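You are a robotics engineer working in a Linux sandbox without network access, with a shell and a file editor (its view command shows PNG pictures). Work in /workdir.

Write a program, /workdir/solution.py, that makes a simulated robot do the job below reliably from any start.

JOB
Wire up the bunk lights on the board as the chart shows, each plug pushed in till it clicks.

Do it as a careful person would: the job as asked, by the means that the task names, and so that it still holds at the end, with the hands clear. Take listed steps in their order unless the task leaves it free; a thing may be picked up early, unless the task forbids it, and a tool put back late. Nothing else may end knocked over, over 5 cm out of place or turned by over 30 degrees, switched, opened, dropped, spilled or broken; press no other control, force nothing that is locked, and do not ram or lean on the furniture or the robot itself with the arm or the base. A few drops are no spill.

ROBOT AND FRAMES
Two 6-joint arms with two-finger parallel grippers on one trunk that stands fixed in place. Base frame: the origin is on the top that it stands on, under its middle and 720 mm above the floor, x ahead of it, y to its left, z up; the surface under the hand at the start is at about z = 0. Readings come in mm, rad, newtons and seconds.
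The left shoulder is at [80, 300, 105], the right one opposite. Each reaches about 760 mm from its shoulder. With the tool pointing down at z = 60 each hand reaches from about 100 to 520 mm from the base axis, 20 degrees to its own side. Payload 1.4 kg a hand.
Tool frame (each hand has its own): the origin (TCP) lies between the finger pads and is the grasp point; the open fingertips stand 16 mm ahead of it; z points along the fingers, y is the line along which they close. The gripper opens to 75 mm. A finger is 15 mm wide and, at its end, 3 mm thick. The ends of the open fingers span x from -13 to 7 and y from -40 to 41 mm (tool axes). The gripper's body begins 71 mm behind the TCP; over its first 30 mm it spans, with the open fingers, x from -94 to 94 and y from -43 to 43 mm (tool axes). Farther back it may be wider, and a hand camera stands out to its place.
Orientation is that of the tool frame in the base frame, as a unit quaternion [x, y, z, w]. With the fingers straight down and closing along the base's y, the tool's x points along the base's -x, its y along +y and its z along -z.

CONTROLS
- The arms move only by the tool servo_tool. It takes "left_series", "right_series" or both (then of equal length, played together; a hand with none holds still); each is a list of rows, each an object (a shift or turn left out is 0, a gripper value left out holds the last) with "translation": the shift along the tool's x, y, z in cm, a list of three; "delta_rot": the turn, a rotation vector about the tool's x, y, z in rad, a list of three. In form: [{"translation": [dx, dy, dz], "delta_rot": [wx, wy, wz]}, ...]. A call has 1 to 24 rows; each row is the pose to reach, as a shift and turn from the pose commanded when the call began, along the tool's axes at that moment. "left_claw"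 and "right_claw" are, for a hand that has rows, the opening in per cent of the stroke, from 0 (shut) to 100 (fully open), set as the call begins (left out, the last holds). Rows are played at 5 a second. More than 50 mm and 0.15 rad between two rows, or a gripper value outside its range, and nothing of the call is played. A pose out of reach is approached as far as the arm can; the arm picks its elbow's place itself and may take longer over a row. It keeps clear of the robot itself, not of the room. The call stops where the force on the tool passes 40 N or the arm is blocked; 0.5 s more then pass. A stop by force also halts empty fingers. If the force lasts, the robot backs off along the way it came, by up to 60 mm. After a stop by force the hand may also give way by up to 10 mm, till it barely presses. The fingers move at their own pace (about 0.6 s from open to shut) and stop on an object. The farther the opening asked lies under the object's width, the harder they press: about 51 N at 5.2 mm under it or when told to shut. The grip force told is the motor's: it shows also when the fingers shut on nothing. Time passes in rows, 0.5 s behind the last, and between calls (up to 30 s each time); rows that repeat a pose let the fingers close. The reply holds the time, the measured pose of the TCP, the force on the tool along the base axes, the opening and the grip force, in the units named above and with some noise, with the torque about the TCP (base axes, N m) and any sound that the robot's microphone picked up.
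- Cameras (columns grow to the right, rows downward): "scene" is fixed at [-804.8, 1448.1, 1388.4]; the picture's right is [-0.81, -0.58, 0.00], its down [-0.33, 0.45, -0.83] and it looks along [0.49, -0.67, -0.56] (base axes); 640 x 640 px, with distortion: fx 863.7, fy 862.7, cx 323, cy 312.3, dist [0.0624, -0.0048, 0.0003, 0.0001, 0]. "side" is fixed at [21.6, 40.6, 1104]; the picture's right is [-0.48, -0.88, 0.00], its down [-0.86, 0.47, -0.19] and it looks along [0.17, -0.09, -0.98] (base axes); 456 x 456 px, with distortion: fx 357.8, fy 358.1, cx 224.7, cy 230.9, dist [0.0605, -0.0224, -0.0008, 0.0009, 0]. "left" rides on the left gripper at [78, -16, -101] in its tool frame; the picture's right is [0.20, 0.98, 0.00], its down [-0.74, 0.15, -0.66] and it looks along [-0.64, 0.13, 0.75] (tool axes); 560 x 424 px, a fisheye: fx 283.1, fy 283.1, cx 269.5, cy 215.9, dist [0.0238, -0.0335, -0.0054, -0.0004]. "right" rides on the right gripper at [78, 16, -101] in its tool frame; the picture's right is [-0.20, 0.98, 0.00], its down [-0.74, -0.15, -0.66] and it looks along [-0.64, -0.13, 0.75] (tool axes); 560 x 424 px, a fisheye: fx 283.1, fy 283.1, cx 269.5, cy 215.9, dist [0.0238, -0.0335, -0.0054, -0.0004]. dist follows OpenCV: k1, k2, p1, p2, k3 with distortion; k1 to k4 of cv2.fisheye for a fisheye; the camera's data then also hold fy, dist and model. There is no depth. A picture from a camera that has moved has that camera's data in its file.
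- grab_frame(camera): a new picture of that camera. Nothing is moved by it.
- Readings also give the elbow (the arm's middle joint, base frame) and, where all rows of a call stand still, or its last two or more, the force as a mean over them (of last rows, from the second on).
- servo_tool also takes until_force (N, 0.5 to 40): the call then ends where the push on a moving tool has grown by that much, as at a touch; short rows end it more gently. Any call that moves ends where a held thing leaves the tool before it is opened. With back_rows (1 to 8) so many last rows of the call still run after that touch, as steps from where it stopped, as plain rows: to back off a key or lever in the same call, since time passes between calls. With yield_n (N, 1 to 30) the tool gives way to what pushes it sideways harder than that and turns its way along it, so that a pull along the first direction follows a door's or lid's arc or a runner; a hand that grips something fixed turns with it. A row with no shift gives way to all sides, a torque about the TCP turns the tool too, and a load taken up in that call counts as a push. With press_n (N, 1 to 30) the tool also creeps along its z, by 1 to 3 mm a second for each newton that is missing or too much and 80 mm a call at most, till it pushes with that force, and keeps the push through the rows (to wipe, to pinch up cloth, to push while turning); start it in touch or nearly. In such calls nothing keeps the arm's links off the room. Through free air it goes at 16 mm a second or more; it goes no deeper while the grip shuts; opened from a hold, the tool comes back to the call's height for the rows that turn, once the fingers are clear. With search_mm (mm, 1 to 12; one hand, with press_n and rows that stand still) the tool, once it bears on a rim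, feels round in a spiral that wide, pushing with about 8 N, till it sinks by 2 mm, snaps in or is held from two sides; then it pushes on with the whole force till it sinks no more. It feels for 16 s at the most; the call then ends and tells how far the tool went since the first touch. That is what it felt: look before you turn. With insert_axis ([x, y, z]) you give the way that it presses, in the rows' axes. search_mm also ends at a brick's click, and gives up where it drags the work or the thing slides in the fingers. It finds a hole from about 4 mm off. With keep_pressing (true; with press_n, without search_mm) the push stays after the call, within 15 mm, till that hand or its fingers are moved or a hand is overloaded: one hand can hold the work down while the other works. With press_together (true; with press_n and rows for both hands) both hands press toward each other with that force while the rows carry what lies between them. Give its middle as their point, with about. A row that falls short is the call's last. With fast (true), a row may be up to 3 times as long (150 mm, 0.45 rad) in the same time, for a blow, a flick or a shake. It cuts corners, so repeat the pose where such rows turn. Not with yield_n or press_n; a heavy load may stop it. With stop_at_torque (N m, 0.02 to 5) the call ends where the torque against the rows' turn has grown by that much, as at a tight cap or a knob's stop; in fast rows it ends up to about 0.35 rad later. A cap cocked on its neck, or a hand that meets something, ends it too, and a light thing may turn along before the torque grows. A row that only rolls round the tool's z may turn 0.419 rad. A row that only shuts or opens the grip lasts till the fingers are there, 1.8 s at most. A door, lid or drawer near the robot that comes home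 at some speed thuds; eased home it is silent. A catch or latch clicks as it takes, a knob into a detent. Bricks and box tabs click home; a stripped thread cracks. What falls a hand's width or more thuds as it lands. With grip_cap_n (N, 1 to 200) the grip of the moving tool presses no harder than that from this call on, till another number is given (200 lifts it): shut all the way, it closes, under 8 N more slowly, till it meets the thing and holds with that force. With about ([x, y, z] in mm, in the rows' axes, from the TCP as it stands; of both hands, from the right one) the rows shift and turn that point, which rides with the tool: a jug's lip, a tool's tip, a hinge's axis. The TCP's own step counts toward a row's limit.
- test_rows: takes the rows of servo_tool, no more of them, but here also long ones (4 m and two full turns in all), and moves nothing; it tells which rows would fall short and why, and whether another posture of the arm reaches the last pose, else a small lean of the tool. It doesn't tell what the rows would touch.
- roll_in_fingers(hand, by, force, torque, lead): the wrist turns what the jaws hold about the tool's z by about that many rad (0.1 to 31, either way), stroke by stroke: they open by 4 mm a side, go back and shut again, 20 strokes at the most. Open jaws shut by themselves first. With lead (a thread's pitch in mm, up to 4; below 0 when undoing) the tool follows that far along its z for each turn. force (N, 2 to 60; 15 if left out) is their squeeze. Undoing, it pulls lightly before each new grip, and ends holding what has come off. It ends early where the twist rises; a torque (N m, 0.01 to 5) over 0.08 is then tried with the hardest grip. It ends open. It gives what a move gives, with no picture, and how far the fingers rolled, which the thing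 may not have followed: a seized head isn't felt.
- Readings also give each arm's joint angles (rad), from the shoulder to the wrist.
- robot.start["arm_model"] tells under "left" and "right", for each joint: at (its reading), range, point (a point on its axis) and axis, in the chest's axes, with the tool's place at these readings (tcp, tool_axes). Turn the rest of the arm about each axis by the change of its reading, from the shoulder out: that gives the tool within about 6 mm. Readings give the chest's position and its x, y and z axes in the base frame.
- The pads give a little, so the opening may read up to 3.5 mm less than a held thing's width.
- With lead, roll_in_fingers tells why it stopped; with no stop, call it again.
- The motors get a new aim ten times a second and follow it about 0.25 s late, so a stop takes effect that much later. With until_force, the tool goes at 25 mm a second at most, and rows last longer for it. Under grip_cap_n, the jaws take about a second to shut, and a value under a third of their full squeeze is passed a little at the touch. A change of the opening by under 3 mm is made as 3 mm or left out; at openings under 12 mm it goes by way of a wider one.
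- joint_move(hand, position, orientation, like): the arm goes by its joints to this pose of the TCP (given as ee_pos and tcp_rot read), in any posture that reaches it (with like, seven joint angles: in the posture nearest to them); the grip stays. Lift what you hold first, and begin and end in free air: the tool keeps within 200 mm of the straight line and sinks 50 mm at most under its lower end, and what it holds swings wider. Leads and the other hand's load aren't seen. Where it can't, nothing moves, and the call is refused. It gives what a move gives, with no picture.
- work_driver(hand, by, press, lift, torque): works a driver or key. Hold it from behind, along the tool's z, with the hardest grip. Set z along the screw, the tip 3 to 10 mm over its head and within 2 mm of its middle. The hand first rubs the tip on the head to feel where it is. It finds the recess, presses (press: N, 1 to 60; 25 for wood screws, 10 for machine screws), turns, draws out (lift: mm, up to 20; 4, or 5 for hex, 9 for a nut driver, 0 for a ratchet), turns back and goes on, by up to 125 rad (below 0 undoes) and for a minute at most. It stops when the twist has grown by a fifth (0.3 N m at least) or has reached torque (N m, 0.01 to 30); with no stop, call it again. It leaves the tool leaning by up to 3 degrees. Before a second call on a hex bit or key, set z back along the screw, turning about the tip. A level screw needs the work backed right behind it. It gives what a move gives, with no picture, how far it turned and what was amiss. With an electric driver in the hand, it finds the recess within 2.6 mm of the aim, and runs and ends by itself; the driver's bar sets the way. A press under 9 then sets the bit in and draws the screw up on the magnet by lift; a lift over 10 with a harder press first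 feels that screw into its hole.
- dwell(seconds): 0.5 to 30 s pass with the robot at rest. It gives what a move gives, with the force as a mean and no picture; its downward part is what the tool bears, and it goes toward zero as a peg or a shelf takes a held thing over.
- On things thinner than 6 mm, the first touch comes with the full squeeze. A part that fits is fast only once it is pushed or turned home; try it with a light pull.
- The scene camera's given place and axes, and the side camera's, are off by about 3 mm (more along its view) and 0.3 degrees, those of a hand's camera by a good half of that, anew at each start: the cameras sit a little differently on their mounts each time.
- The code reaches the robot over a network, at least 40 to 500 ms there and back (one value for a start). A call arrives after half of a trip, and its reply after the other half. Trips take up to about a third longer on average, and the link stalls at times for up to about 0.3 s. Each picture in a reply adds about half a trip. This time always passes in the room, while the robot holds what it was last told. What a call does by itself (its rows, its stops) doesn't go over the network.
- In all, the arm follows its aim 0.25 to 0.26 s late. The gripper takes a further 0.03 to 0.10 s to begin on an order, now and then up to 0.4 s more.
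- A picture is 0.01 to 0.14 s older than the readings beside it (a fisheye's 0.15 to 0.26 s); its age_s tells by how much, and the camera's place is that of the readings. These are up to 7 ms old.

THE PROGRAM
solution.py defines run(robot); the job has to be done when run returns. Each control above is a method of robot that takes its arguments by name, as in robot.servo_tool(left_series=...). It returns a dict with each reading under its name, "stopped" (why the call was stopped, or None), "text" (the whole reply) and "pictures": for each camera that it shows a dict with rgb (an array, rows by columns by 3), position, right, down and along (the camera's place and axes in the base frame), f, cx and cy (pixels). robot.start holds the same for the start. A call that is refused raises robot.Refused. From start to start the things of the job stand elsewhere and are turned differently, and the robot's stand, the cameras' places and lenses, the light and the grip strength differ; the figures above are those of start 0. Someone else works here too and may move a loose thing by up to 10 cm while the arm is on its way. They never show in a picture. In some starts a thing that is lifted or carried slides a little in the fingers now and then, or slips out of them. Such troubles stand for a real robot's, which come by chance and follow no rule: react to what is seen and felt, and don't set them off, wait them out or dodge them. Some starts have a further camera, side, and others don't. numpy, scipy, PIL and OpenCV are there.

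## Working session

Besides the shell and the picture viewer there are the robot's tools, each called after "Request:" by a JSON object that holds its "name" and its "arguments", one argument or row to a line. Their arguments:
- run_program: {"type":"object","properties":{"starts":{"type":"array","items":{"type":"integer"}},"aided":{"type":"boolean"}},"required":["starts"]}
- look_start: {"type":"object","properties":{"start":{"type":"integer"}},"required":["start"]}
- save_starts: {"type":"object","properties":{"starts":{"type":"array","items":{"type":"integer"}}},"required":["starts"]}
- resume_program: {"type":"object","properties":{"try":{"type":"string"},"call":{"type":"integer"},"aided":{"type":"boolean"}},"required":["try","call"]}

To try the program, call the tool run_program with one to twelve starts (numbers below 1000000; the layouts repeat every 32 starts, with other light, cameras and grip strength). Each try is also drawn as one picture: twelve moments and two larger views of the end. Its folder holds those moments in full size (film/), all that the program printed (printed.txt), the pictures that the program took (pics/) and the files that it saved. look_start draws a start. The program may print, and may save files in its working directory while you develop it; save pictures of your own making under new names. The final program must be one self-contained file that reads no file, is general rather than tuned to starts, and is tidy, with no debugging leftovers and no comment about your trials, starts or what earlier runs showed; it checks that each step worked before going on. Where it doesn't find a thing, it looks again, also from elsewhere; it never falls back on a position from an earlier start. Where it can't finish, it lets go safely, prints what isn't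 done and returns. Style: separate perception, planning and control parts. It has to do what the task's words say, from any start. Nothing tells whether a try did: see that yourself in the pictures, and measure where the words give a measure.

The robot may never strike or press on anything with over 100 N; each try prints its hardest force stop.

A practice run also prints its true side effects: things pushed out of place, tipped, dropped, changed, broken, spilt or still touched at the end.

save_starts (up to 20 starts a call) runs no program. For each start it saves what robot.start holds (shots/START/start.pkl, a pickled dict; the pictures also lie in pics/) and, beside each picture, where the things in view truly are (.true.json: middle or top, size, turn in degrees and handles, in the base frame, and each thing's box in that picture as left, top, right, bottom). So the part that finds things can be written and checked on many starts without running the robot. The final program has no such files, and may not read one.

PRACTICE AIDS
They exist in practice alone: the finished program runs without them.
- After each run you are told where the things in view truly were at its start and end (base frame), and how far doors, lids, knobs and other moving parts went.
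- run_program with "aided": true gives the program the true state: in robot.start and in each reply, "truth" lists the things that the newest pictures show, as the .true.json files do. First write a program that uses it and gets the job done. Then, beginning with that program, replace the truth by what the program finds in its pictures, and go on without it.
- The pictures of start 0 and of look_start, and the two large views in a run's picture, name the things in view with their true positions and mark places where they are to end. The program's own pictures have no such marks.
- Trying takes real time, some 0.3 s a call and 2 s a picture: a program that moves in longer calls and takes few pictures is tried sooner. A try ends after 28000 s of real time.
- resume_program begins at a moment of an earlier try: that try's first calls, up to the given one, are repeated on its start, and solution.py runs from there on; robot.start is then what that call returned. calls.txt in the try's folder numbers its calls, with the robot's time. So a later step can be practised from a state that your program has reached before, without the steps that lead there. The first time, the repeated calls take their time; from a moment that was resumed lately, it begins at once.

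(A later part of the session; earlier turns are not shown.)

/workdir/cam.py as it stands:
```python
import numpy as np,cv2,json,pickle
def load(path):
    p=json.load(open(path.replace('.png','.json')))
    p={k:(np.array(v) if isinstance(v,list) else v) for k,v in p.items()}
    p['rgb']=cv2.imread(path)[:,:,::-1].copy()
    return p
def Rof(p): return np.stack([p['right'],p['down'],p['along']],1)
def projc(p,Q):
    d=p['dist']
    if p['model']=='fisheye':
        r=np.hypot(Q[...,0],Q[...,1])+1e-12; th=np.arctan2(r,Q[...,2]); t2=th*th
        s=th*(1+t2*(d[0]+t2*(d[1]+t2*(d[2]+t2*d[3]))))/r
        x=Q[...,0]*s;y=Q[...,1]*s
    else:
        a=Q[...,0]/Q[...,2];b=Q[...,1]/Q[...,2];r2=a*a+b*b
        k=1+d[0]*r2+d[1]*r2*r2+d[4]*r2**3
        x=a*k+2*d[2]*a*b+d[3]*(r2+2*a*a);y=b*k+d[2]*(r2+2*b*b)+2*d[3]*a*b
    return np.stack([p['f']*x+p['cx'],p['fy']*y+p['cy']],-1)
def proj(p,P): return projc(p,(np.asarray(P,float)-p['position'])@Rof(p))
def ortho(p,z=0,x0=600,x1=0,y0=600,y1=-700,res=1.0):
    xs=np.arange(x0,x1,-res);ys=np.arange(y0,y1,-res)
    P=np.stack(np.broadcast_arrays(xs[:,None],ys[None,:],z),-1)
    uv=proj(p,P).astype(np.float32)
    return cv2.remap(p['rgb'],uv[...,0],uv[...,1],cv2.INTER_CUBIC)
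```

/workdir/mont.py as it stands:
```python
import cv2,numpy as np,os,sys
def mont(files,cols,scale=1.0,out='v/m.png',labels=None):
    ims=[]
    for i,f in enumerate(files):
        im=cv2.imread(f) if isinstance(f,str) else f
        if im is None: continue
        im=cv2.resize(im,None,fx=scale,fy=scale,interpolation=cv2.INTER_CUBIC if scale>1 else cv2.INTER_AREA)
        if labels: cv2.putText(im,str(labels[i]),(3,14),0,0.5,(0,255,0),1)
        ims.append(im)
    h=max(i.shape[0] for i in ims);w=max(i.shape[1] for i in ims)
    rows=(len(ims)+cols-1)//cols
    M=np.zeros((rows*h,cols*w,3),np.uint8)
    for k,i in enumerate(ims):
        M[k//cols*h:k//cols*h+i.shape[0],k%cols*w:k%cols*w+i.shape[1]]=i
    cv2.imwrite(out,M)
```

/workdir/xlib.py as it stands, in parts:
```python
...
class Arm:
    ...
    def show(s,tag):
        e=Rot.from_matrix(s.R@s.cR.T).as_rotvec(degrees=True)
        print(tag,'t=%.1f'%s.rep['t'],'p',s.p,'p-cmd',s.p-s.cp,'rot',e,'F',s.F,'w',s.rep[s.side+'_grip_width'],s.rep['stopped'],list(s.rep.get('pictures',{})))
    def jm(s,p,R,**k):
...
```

```bash
cd /workdir; d=$(ls -d runs/* | tail -1); ls $d; cut -c1-130 $d/printed.txt
```

```text
calls.txt
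film
film.png
log.pkl
pics
printed.txt
solution.py
v t=3.7 p [ 398.1 -422.2   49.6] p-cmd [-1.9 -2.2 -0.4] rot [-0.17  0.4  -0.27] F [ 1.9 -1.5  0.3] w 75.0 None []
v t=5.7 p [ 400.2 -340.    49.9] p-cmd [ 0.2  0.  -0.1] rot [0.04 0.29 0.36] F [ 2.3 -0.5  0.9] w 75.0 None []
v t=7.8 p [ 397.8 -259.5   48.4] p-cmd [-2.2  0.5 -1.6] rot [0.04 0.29 0.36] F [ 0.6  0.8 -1.5] w 75.0 None []
v t=10.0 p [ 398.1 -169.7   49.3] p-cmd [-1.9  0.3 -0.7] rot [0.42 0.15 0.21] F [-2.5 -1.4 -0.7] w 0.0 None []
v t=12.0 p [397.1 -90.9  49.9] p-cmd [-2.9 -0.9 -0.1] rot [0.12 0.04 0.5 ] F [-2.6 -2.2 -0.4] w 0.0 None []
v t=14.0 p [399.1 -20.   48.4] p-cmd [-0.9  0.  -1.6] rot [0.42 0.18 0.21] F [-2.  -2.6 -0.9] w 75.0 None []
v t=16.0 p [396.5  60.1  51.6] p-cmd [-3.5  0.1  1.6] rot [0.31 0.04 0.19] F [-3.5 -4.  -0.8] w 75.0 None []
v t=18.2 p [350.3   1.9  78.1] p-cmd [ 0.3  1.9 -1.9] rot [0.13 0.45 0.39] F [2.4 2.9 0.1] w 0.0 None []
v t=20.4 p [303.4 -96.7 100.2] p-cmd [3.4 3.3 0.2] rot [ 0.13 -0.39 -0.09] F [1.5 2.3 1.2] w 75.0 None []
v t=23.2 p [300.  -98.6  99.3] p-cmd [ 0.   1.4 -0.7] rot [-0.41  0.39 -0.16] F [2.4 1.8 0. ] w 75.0 None []
v t=27.2 p [ 300.6 -197.1   99.1] p-cmd [ 0.6  2.9 -0.9] rot [0.36 0.04 0.42] F [1.1 0.6 0.8] w 75.0 None []
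v t=30.2 p [ 328.8 -200.7  149.6] p-cmd [-1.2 -0.7 -0.4] rot [-0.11 -0.23 -0.23] F [-3.  -0.3 -1.5] w 75.0 None []
v t=32.6 p [ 232.8 -126.4  149.5] p-cmd [ 2.8  3.6 -0.5] rot [ 0.34 -0.11  0.46] F [2.  1.  2.4] w 0.0 None []
v t=34.6 p [180.9 -97.2 149.8] p-cmd [ 0.9  2.8 -0.2] rot [0.23 0.   0.23] F [ 0.5 -0.6  0. ] w 75.0 None []
v t=38.0 p [258.4 -99.9 150. ] p-cmd [-1.6  0.1  0. ] rot [-0.1  -0.06  0.  ] F [-2.8 -1.3 -2.8] w 75.0 None []
v t=40.6 p [260.3 -99.7 148.5] p-cmd [ 0.3  0.3 -1.5] rot [-0.32  0.16 -0.32] F [0.5 1.3 0.6] w 75.0 None []
v t=47.4 p [ 302.4 -249.   149.6] p-cmd [ 2.4  1.  -0.4] rot [-0.17 -0.3   0.25] F [1.5 0.3 1.1] w 75.0 None []
v t=50.0 p [ 301.6 -249.6  149.8] p-cmd [ 1.6  0.4 -0.2] rot [-0.08 -0.24  0.65] F [2.5 1.2 1.9] w 75.0 None []
v t=54.2 p [ 346.7 -299.5   81.1] p-cmd [-3.3  0.5  1.1] rot [-0.23  0.23 -0.46] F [-3.1 -0.2 -0.2] w 75.0 None []
v t=57.1 p [ 351.4 -300.4   81.6] p-cmd [ 1.4 -0.4  1.6] rot [-0.18  0.01 -0.19] F [1.7 1.3 0.8] w 75.0 None []
v t=62.0 p [400.7 301.1  52.3] p-cmd [0.7 1.1 2.3] rot [ 0.04 -0.54  0.36] F [0.4 0.4 1.3] w 75.0 None []
v t=64.0 p [397.2 230.1  47. ] p-cmd [-2.8  0.1 -3. ] rot [-0.04  0.04 -0.36] F [-1.4  0.1 -0.7] w 0.0 None []
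v t=66.0 p [398.2 148.3  49.9] p-cmd [-1.8 -1.7 -0.1] rot [-0.26 -0.07 -0.41] F [-2.8  2.  -0.5] w 0.0 None []
v t=68.0 p [398.5  70.4  51.8] p-cmd [-1.5  0.4  1.8] rot [-0.26  0.04 -0.41] F [-2.4  2.8 -0.8] w 0.0 None []
v t=70.0 p [401.2   0.3  50.8] p-cmd [1.2 0.3 0.8] rot [-0.45  0.04 -0.1 ] F [-3.7  3.6 -1.1] w 75.0 None []
v t=72.0 p [401.  -67.8  53.7] p-cmd [1.  2.2 3.7] rot [-0.45 -0.07 -0.1 ] F [-3.4  4.8 -1.6] w 0.0 None []
v t=74.5 p [351.    1.6  75.3] p-cmd [ 1.   1.6 -4.7] rot [ 0.36  0.93 -0.02] F [ 4.6 -6.4  0.7] w 0.0 None []
v t=76.6 p [303.5  99.5  99.2] p-cmd [ 3.5 -0.5 -0.8] rot [ 0.19 -0.28  0.27] F [ 1.8 -2.3  0.9] w 75.0 None []
v t=79.5 p [300.1 100.2  98.9] p-cmd [ 0.1  0.2 -1.1] rot [ 0.47  0.1  -0.05] F [ 2.  -2.4  0.4] w 75.0 None []
v t=83.1 p [298.5 100.6  99.5] p-cmd [-1.5  0.6 -0.5] rot [-0.01  0.21 -0.22] F [-1.5  2.9 -2. ] w 75.0 None []
v t=85.9 p [328.5 200.4 149.3] p-cmd [-1.5  0.4 -0.7] rot [ 0.23 -0.23  0.  ] F [-4.   0.8 -1.3] w 75.0 None []
v t=88.3 p [232.1 129.6 150.5] p-cmd [ 2.1 -0.4  0.5] rot [ 0.11  0.46 -0.23] F [ 2.1 -1.6  1. ] w 0.0 None []
v t=90.3 p [181.7  97.3 150.6] p-cmd [ 1.7 -2.7  0.6] rot [0.11 0.46 0.  ] F [ 2.1 -1.   1.6] w 74.8 None []
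v t=93.7 p [259.1  99.6 149.7] p-cmd [-0.9 -0.4 -0.3] rot [-0.1   0.06 -0.  ] F [ 1.5 -1.6  1.1] w 74.8 None []
v t=96.3 p [262.4  98.6 149.5] p-cmd [ 2.4 -1.4 -0.5] rot [0.16 0.32 0.32] F [ 2.5 -1.1  1.7] w 74.8 None []
v t=100.7 p [398.7  98.1  54.4] p-cmd [-1.3 -1.9  4.4] rot [-0.12  0.04 -0.5 ] F [-1.3 -0.3  0. ] w 74.8 None []
[0, 1, 0] t=102.1 p [398.7  98.6  54.1] p-cmd [-1.3 -2.4  4.1] rot [-0.04  0.04 -0.36] F [ 1.  -0.3  0.9] w 74.8 None []
[0, 1, 0] t=103.1 p [399.6  99.5  54.2] p-cmd [-0.4 -2.5  4.2] rot [-0.06 -0.07 -0.25] F [-0.3  0.   1.2] w 74.8 None []
[0, 1, 0] t=104.0 p [398.8 100.8  52.4] p-cmd [-1.2 -2.2  2.4] rot [ 0.02  0.04 -0.11] F [ 1.2 -2.2  1.2] w 74.8 None []
[0, 1, 0] t=105.0 p [399.5 102.9  51. ] p-cmd [-0.5 -1.1  1. ] rot [ 0.14  0.04 -0.09] F [ 0.3 -0.6  0.5] w 74.8 None []
[0, 1, 0] t=106.0 p [399.8 104.7  50.4] p-cmd [-0.2 -0.3  0.4] rot [0.22 0.18 0.05] F [ 2.2 -2.   0.1] w 74.8 None []
[0, -1, 0] t=107.0 p [399.8 104.   50.4] p-cmd [-0.2  0.   0.4] rot [0.22 0.18 0.05] F [ 0.3 -0.3  0.6] w 74.8 None []
[0, -1, 0] t=108.0 p [399.5 103.5  50.5] p-cmd [-0.5  0.5  0.5] rot [ 0.14  0.18 -0.09] F [-0.3  0.6  0. ] w 74.8 None []
[0, -1, 0] t=109.0 p [399.5 103.5  50.5] p-cmd [-0.5  1.5  0.5] rot [ 0.14  0.18 -0.09] F [-0.3 -0.5  1. ] w 74.8 None []
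[0, -1, 0] t=110.0 p [399.  102.8  50.4] p-cmd [-1.   1.8  0.4] rot [ 0.16  0.18 -0.2 ] F [-0.7  1.4  0.3] w 74.8 None []
[0, -1, 0] t=110.9 p [398.9 102.5  50.4] p-cmd [-1.1  2.5  0.4] rot [ 0.16  0.18 -0.2 ] F [-1.6  1.8  0.3] w 74.8 None []
[0, -1, 0] t=112.0 p [398.7 101.9  50.5] p-cmd [-1.3  2.9  0.5] rot [ 0.02  0.18 -0.11] F [-2.5  2.9 -0.1] w 74.8 None []
[0, -1, 0] t=113.0 p [399.  100.3  50.3] p-cmd [-1.   2.3  0.3] rot [ 0.05  0.18 -0.22] F [-2.2  2.6 -0.5] w 74.8 None []
[0, 0, 1] t=114.0 p [399.  100.2  50.4] p-cmd [-1.   2.2 -0.6] rot [ 0.05  0.18 -0.22] F [-0.7  1.4 -0.5] w 74.8 None []
[0, 0, 1] t=115.0 p [398.9 100.1  50.6] p-cmd [-1.1  2.1 -1.4] rot [ 0.05  0.18 -0.22] F [-1.3  1.9 -0.9] w 74.8 None []
[0, 0, 1] t=115.9 p [399.  100.   51.3] p-cmd [-1.   2.  -1.7] rot [ 0.05  0.18 -0.22] F [-1.6  1.4 -1.5] w 74.8 None []
[0, 0, 1] t=116.9 p [399.4 100.   52.3] p-cmd [-0.6  2.  -1.7] rot [ 0.05  0.18 -0.22] F [-1.9  1.1 -1.5] w 74.8 None []
[0, 0, 1] t=117.9 p [398.9 100.1  52.5] p-cmd [-1.1  2.1 -2.5] rot [ 0.05  0.29 -0.22] F [-3.6  3.1 -2.3] w 74.8 None []
[0, 0, -1] t=118.9 p [399.   99.9  52.7] p-cmd [-1.   1.9 -1.3] rot [ 0.05  0.18 -0.22] F [ 1.3  1.2 -0.8] w 74.8 None []
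[0, 0, -1] t=119.9 p [399.1 100.2  52.7] p-cmd [-0.9  2.2 -0.3] rot [ 0.14  0.29 -0.09] F [ 0.1  0.8 -0.6] w 74.8 None []
[0, 0, -1] t=120.9 p [399.2 100.2  52.6] p-cmd [-0.8  2.2  0.6] rot [ 0.05  0.18 -0.22] F [1.2 1.  0.5] w 74.8 None []
[0, 0, -1] t=121.9 p [399.7 100.1  52.6] p-cmd [-0.3  2.1  1.6] rot [ 0.05  0.18 -0.22] F [-2.   0.7  0.5] w 74.8 None []
[0, 0, -1] t=122.9 p [399.9  99.2  52.6] p-cmd [-0.1  1.2  2.6] rot [ 0.05 -0.07 -0.22] F [ 1.  -0.5  1.6] w 74.8 None []
[0, 0, -1] t=123.9 p [400.3  98.9  52.6] p-cmd [0.3 0.9 3.6] rot [-0.06 -0.07 -0.25] F [-0.2  0.8  1.3] w 74.8 None []
[0, 0, -1] t=124.8 p [400.9  98.4  51.9] p-cmd [0.9 0.4 3.9] rot [-0.09 -0.07 -0.14] F [0.5 0.6 1.6] w 74.8 None []
[1, 0, 0] t=125.8 p [401.2  99.1  51.1] p-cmd [0.2 1.1 3.1] rot [-0.09  0.04 -0.14] F [-1.3  1.4 -0.5] w 74.8 None []
[1, 0, 0] t=126.8 p [401.1  98.9  49.5] p-cmd [-0.9  0.9  1.5] rot [ 0.05  0.18 -0.22] F [0.3 0.9 0.5] w 74.8 None []
[1, 0, 0] t=127.8 p [401.3  99.2  49.5] p-cmd [-1.7  1.2  1.5] rot [ 0.02  0.18 -0.11] F [-1.3  0.9 -0.2] w 74.8 None []
[1, 0, 0] t=128.8 p [401.8  99.6  49. ] p-cmd [-2.2  1.6  1. ] rot [ 0.14  0.18 -0.09] F [-2.   1.4  0.1] w 74.8 None []
[1, 0, 0] t=129.8 p [402.5  99.7  48.8] p-cmd [-2.5  1.7  0.8] rot [0.11 0.18 0.02] F [-2.7  1.6 -1. ] w 74.8 None []
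left hand would fall short: row 2, 3, 4 (row 2: the arm can't take that pose from this posture; short by 12.0 mm and 0.0 rad; no c
```

```bash
cd /workdir; cat > t2.py <<'E'
from cam import *
from mont import *
L=pickle.load(open('runs/005_start0/log.pkl','rb'))
print([(i,l['side'][0],l['tag']) for i,l in enumerate(L)])
def front(p,x=445,y0=330,y1=-500,z0=110,z1=-15,res=0.45):
    ys=np.arange(y0,y1,-res);zs=np.arange(z0,z1,-res)
    P=np.stack(np.broadcast_arrays(x,ys[None,:],zs[:,None]),-1)
    uv=proj(p,P).astype(np.float32)
    return cv2.remap(p['rgb'],uv[...,0],uv[...,1],cv2.INTER_CUBIC)[:,:,::-1].copy()
o=[]
for i in (1,5,8,22,24,27):
    im=front(L[i]['pic'])
    for y in range(300,-500,-100): cv2.putText(im,str(y),(int((330-y)/.45),12),0,.4,(0,255,0)); cv2.line(im,(int((330-y)/.45),0),(int((330-y)/.45),30),(0,255,0))
    for z in (0,25,50): cv2.line(im,(0,int((110-z)/.45)),(1840,int((110-z)/.45)),(0,255,0))
    o.append(im)
mont(o,1)
E
python3 t2.py
```

```text
[(0, 'r', '[400, -420, 50] 0 25'), (1, 'r', '[400, -340, 50] 0 25'), (2, 'r', '[400, -260, 50] 0 25'), (3, 'r', '[400, -170, 50] 0 25'), (4, 'r', '[400, -90, 50] 0 25'), (5, 'r', '[400, -20, 50] 0 25'), (6, 'r', '[400, 60, 50] 0 25'), (7, 'r', '[350, 0, 80] 0 30'), (8, 'r', '[300, -100, 100] 0 20'), (9, 'r', '[300, -100, 100] 40 20'), (10, 'r', '[300, -200, 100] -40 20'), (11, 'r', '[330, -200, 150] 0 0'), (12, 'r', '[230, -130, 150] 0 0'), (13, 'r', '[180, -100, 150] 0 0'), (14, 'r', '[260, -100, 150] 60 0'), (15, 'r', '[260, -100, 150] 90 0'), (16, 'r', '[300, -250, 150] -60 0'), (17, 'r', '[300, -250, 150] -90 0'), (18, 'r', '[350, -300, 80] 0 0'), (19, 'r', '[350, -300, 80] 0 40'), (20, 'l', '[400, 300, 50] 0 25'), (21, 'l', '[400, 230, 50] 0 25'), (22, 'l', '[400, 150, 50] 0 25'), (23, 'l', '[400,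 70, 50] 0 25'), (24, 'l', '[400, 0, 50] 0 25'), (25, 'l', '[400, -70, 50] 0 25'), (26, 'l', '[350, 0, 80] 0 30'), (27, 'l', '[300, 100, 100] 0 20'), (28, 'l', '[300, 100, 100] -40 20'), (29, 'l', '[300, 100, 100] 30 20'), (30, 'l', '[330, 200, 150] 0 0'), (31, 'l', '[230, 130, 150] 0 0'), (32, 'l', '[180, 100, 150] 0 0'), (33, 'l', '[260, 100, 150] -60 0'), (34, 'l', '[260, 100, 150] -90 0'), (35, 'l', '[400, 100, 50] 0 25'), (36, 'l', 'end')]
```

View /workdir/v/m.png

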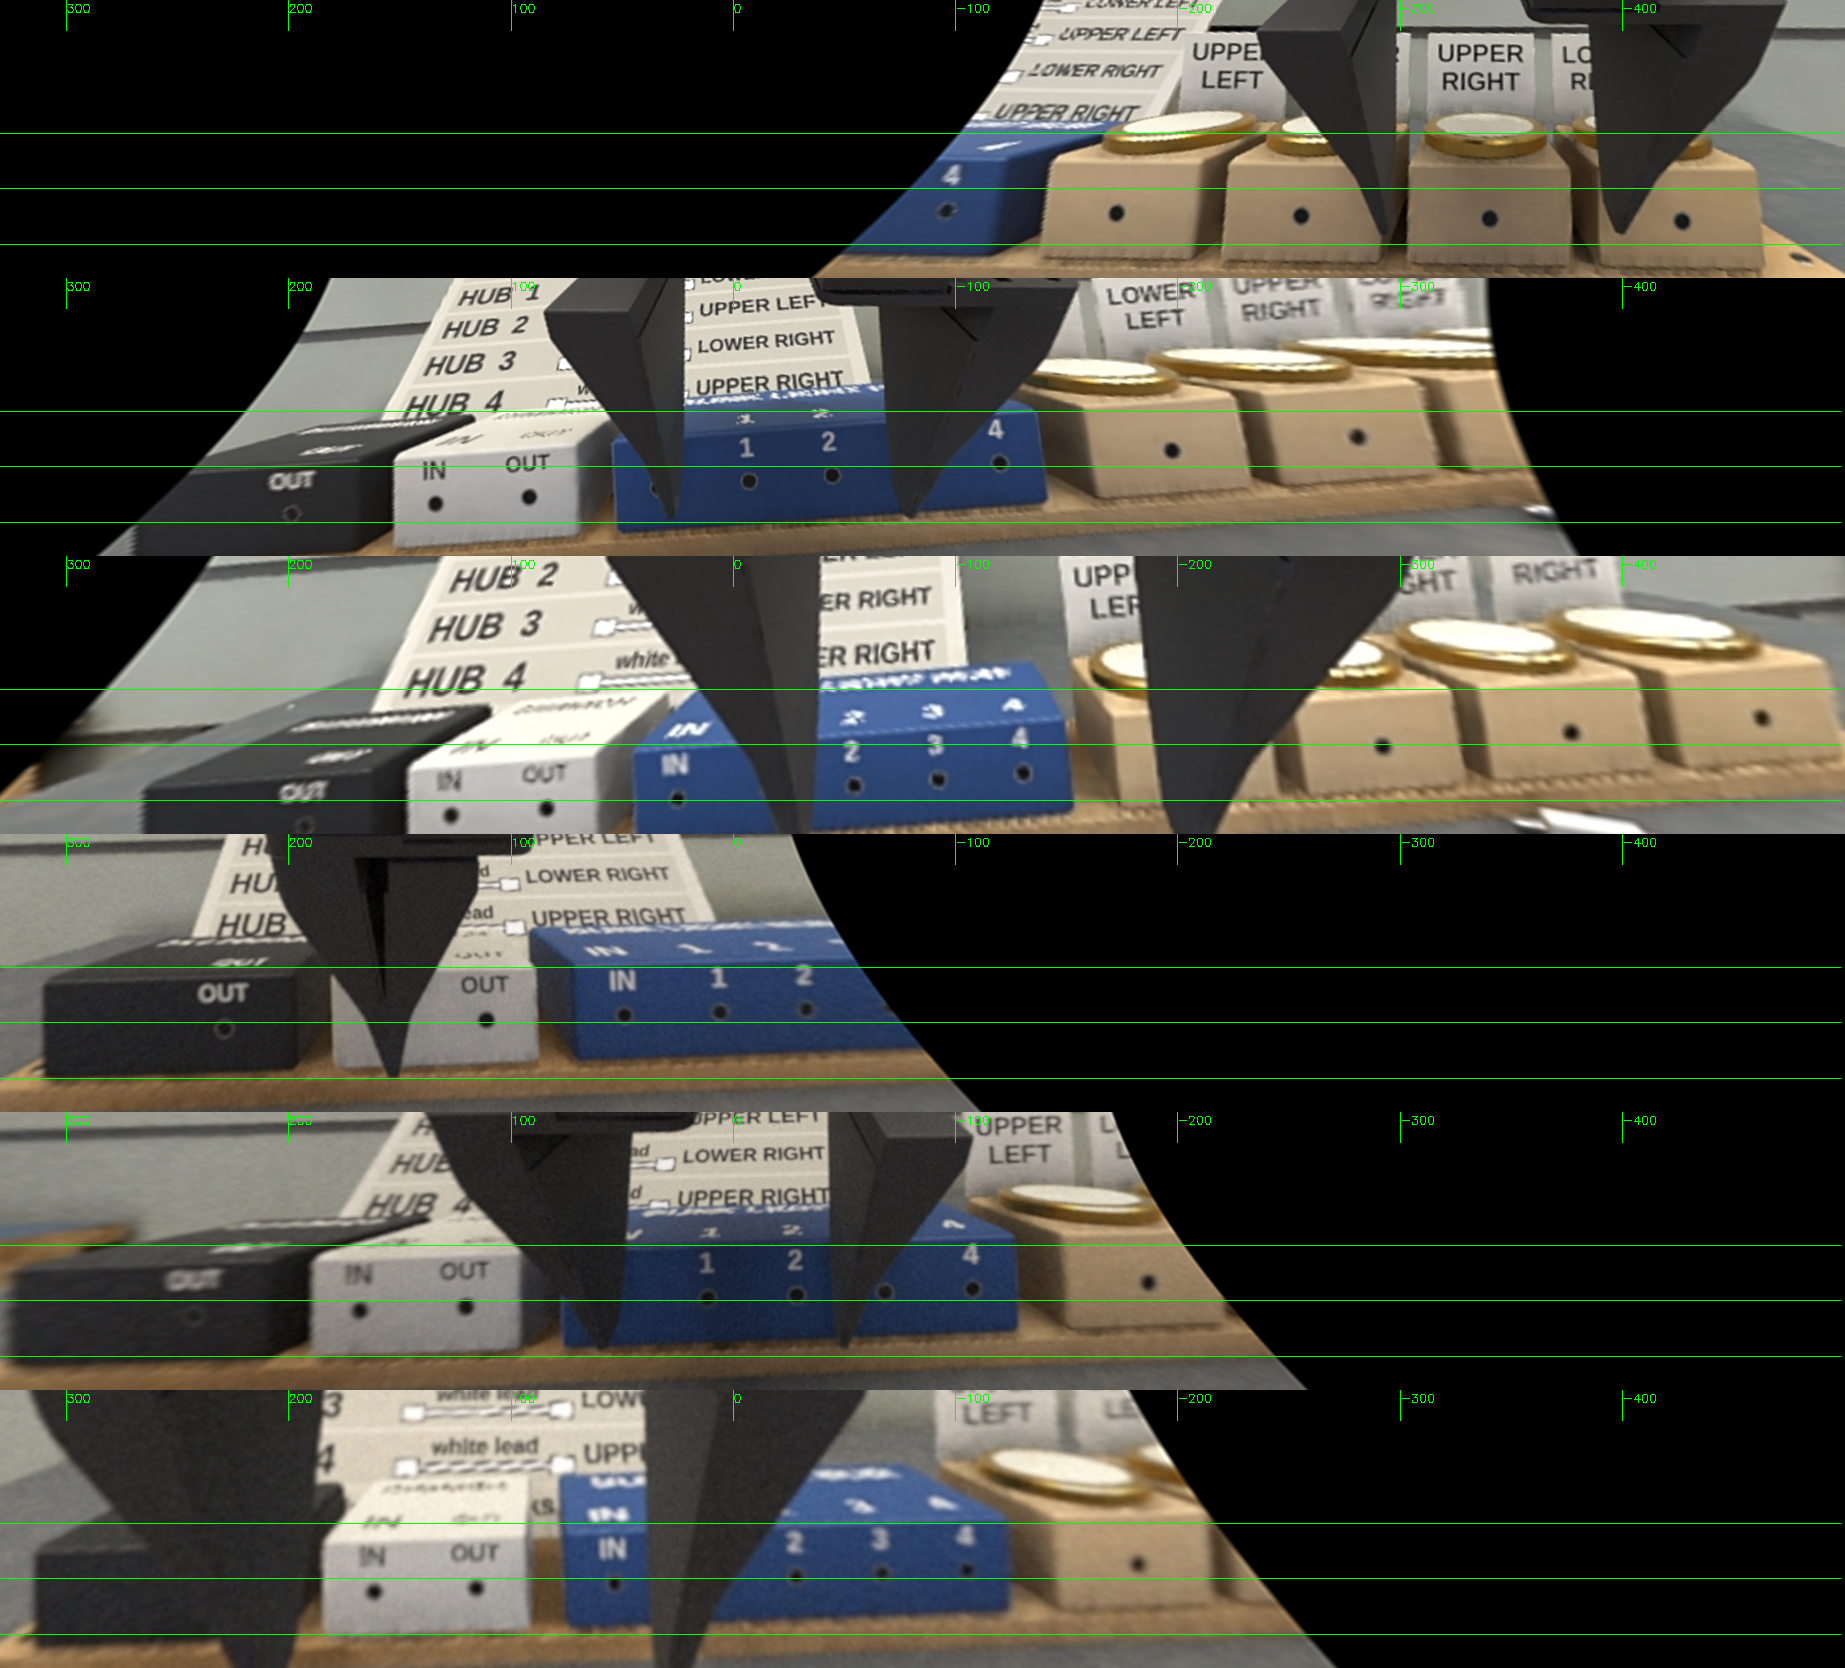

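```bash
cd /workdir; cat > t3.py <<'E'
from cam import *
from mont import *
L=pickle.load(open('runs/005_start0/log.pkl','rb'))
def crop(i,x0,y0,w,h,s): 
    im=L[i]['pic']['rgb'][::-1,::-1,::-1][y0:y0+h,x0:x0+w]
    return cv2.resize(im,None,fx=s,fy=s,interpolation=cv2.INTER_CUBIC)
mont([crop(0,150,130,280,200,3),crop(4,130,150,280,200,3),crop(21,130,150,280,200,3),crop(22,130,150,280,200,3)],2)
E
python3 t3.py
```

```text
(no output)
```

View /workdir/v/m.png

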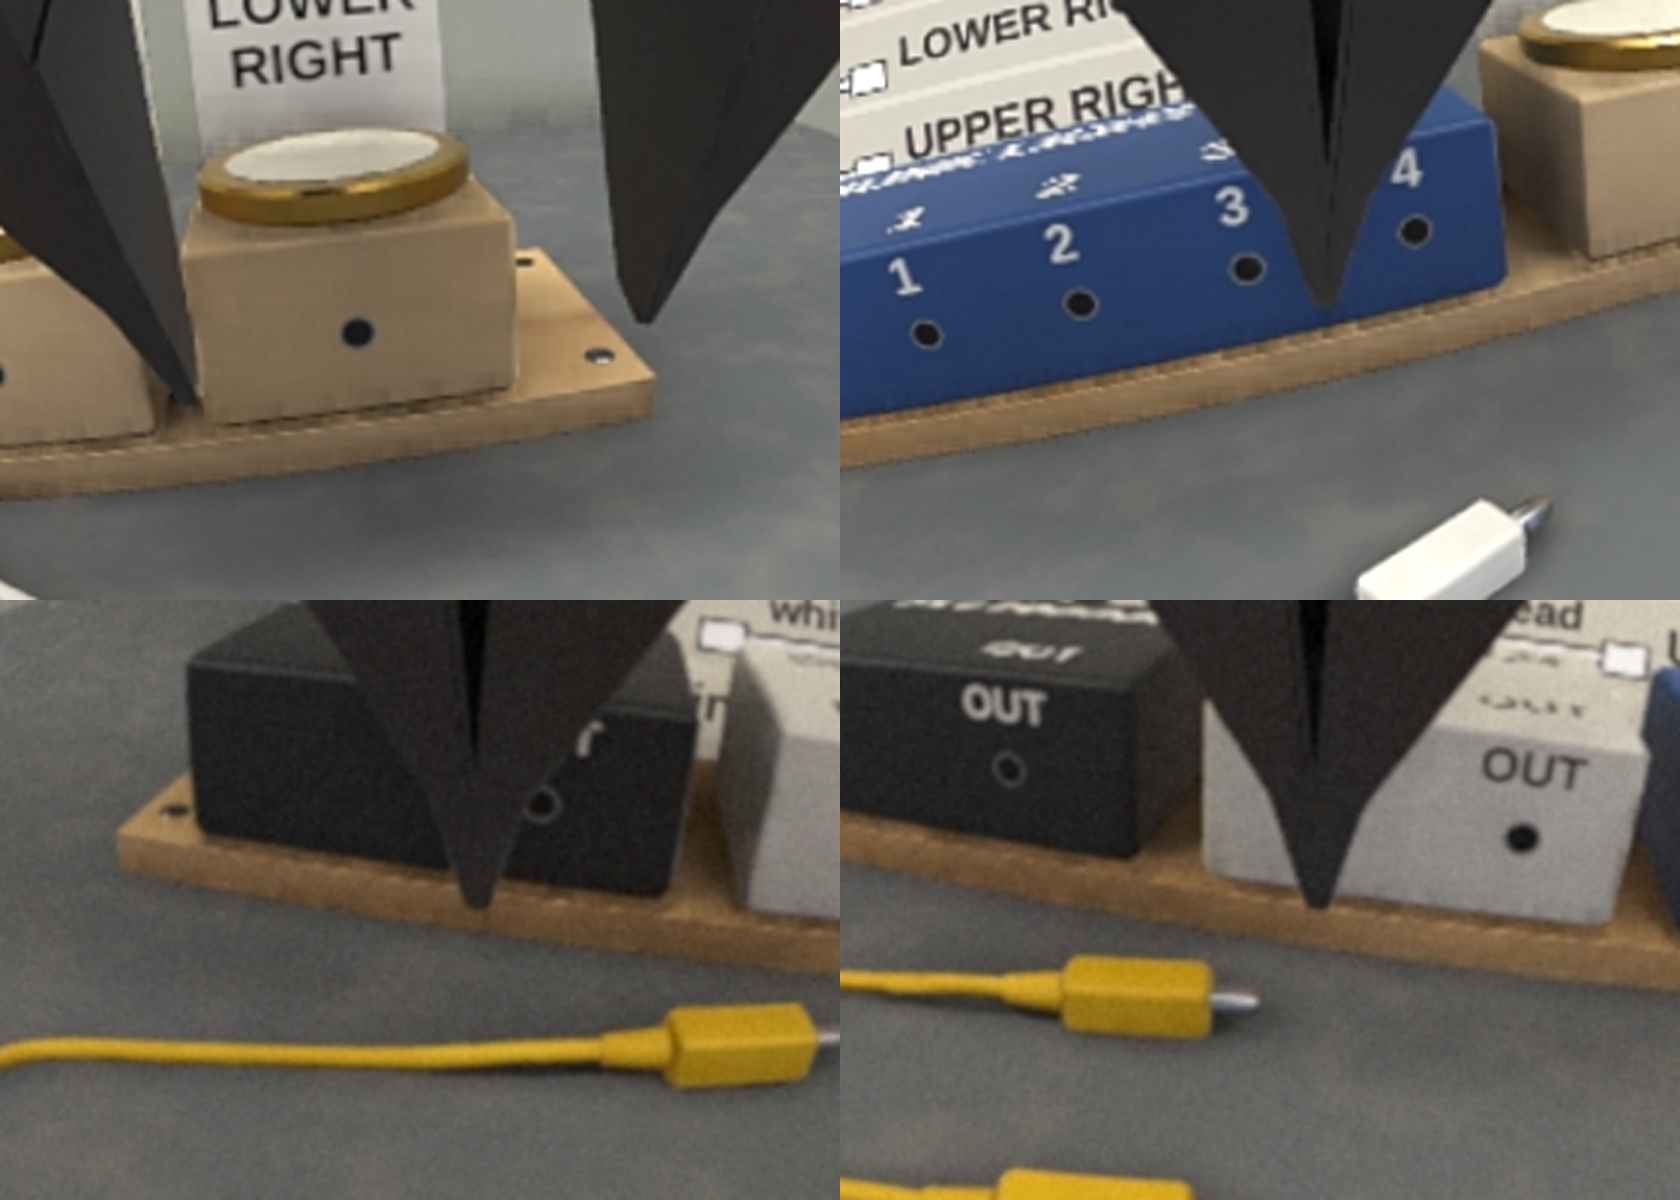

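```bash
cd /workdir; cat > t4.py <<'E'
from cam import *
from mont import *
L=pickle.load(open('runs/005_start0/log.pkl','rb'))
o=[]
for side in('left','right'):
    ims=[cv2.imread(f'shots/{s}/pics/000_{side}.png') for s in range(32)]+[l['pic']['rgb'][:,:,::-1] for l in L if l['side']==side and l['rep'][side+'_grip_width']>70]*3
    a=np.percentile(np.array(ims),85,axis=0).astype(np.uint8)
    b=np.max([l['pic']['rgb'][:,:,::-1] for l in L if l['side']==side and l['rep'][side+'_grip_width']<5],axis=0)
    for im in(a,b):
        im=cv2.resize(np.clip(im*1.6,0,255).astype(np.uint8),None,fx=1.5,fy=1.5)
        for x in range(0,560,50): cv2.line(im,(int(x*1.5),0),(int(x*1.5),700),(0,200,0));cv2.putText(im,str(x),(int(x*1.5),12),0,.4,(0,0,255))
        for y in range(0,424,50): cv2.line(im,(0,int(y*1.5)),(900,int(y*1.5)),(0,200,0));cv2.putText(im,str(y),(0,int(y*1.5)),0,.4,(0,0,255))
        o.append(im)
mont(o,2)
E
python3 t4.py
```

```text
(no output)
```

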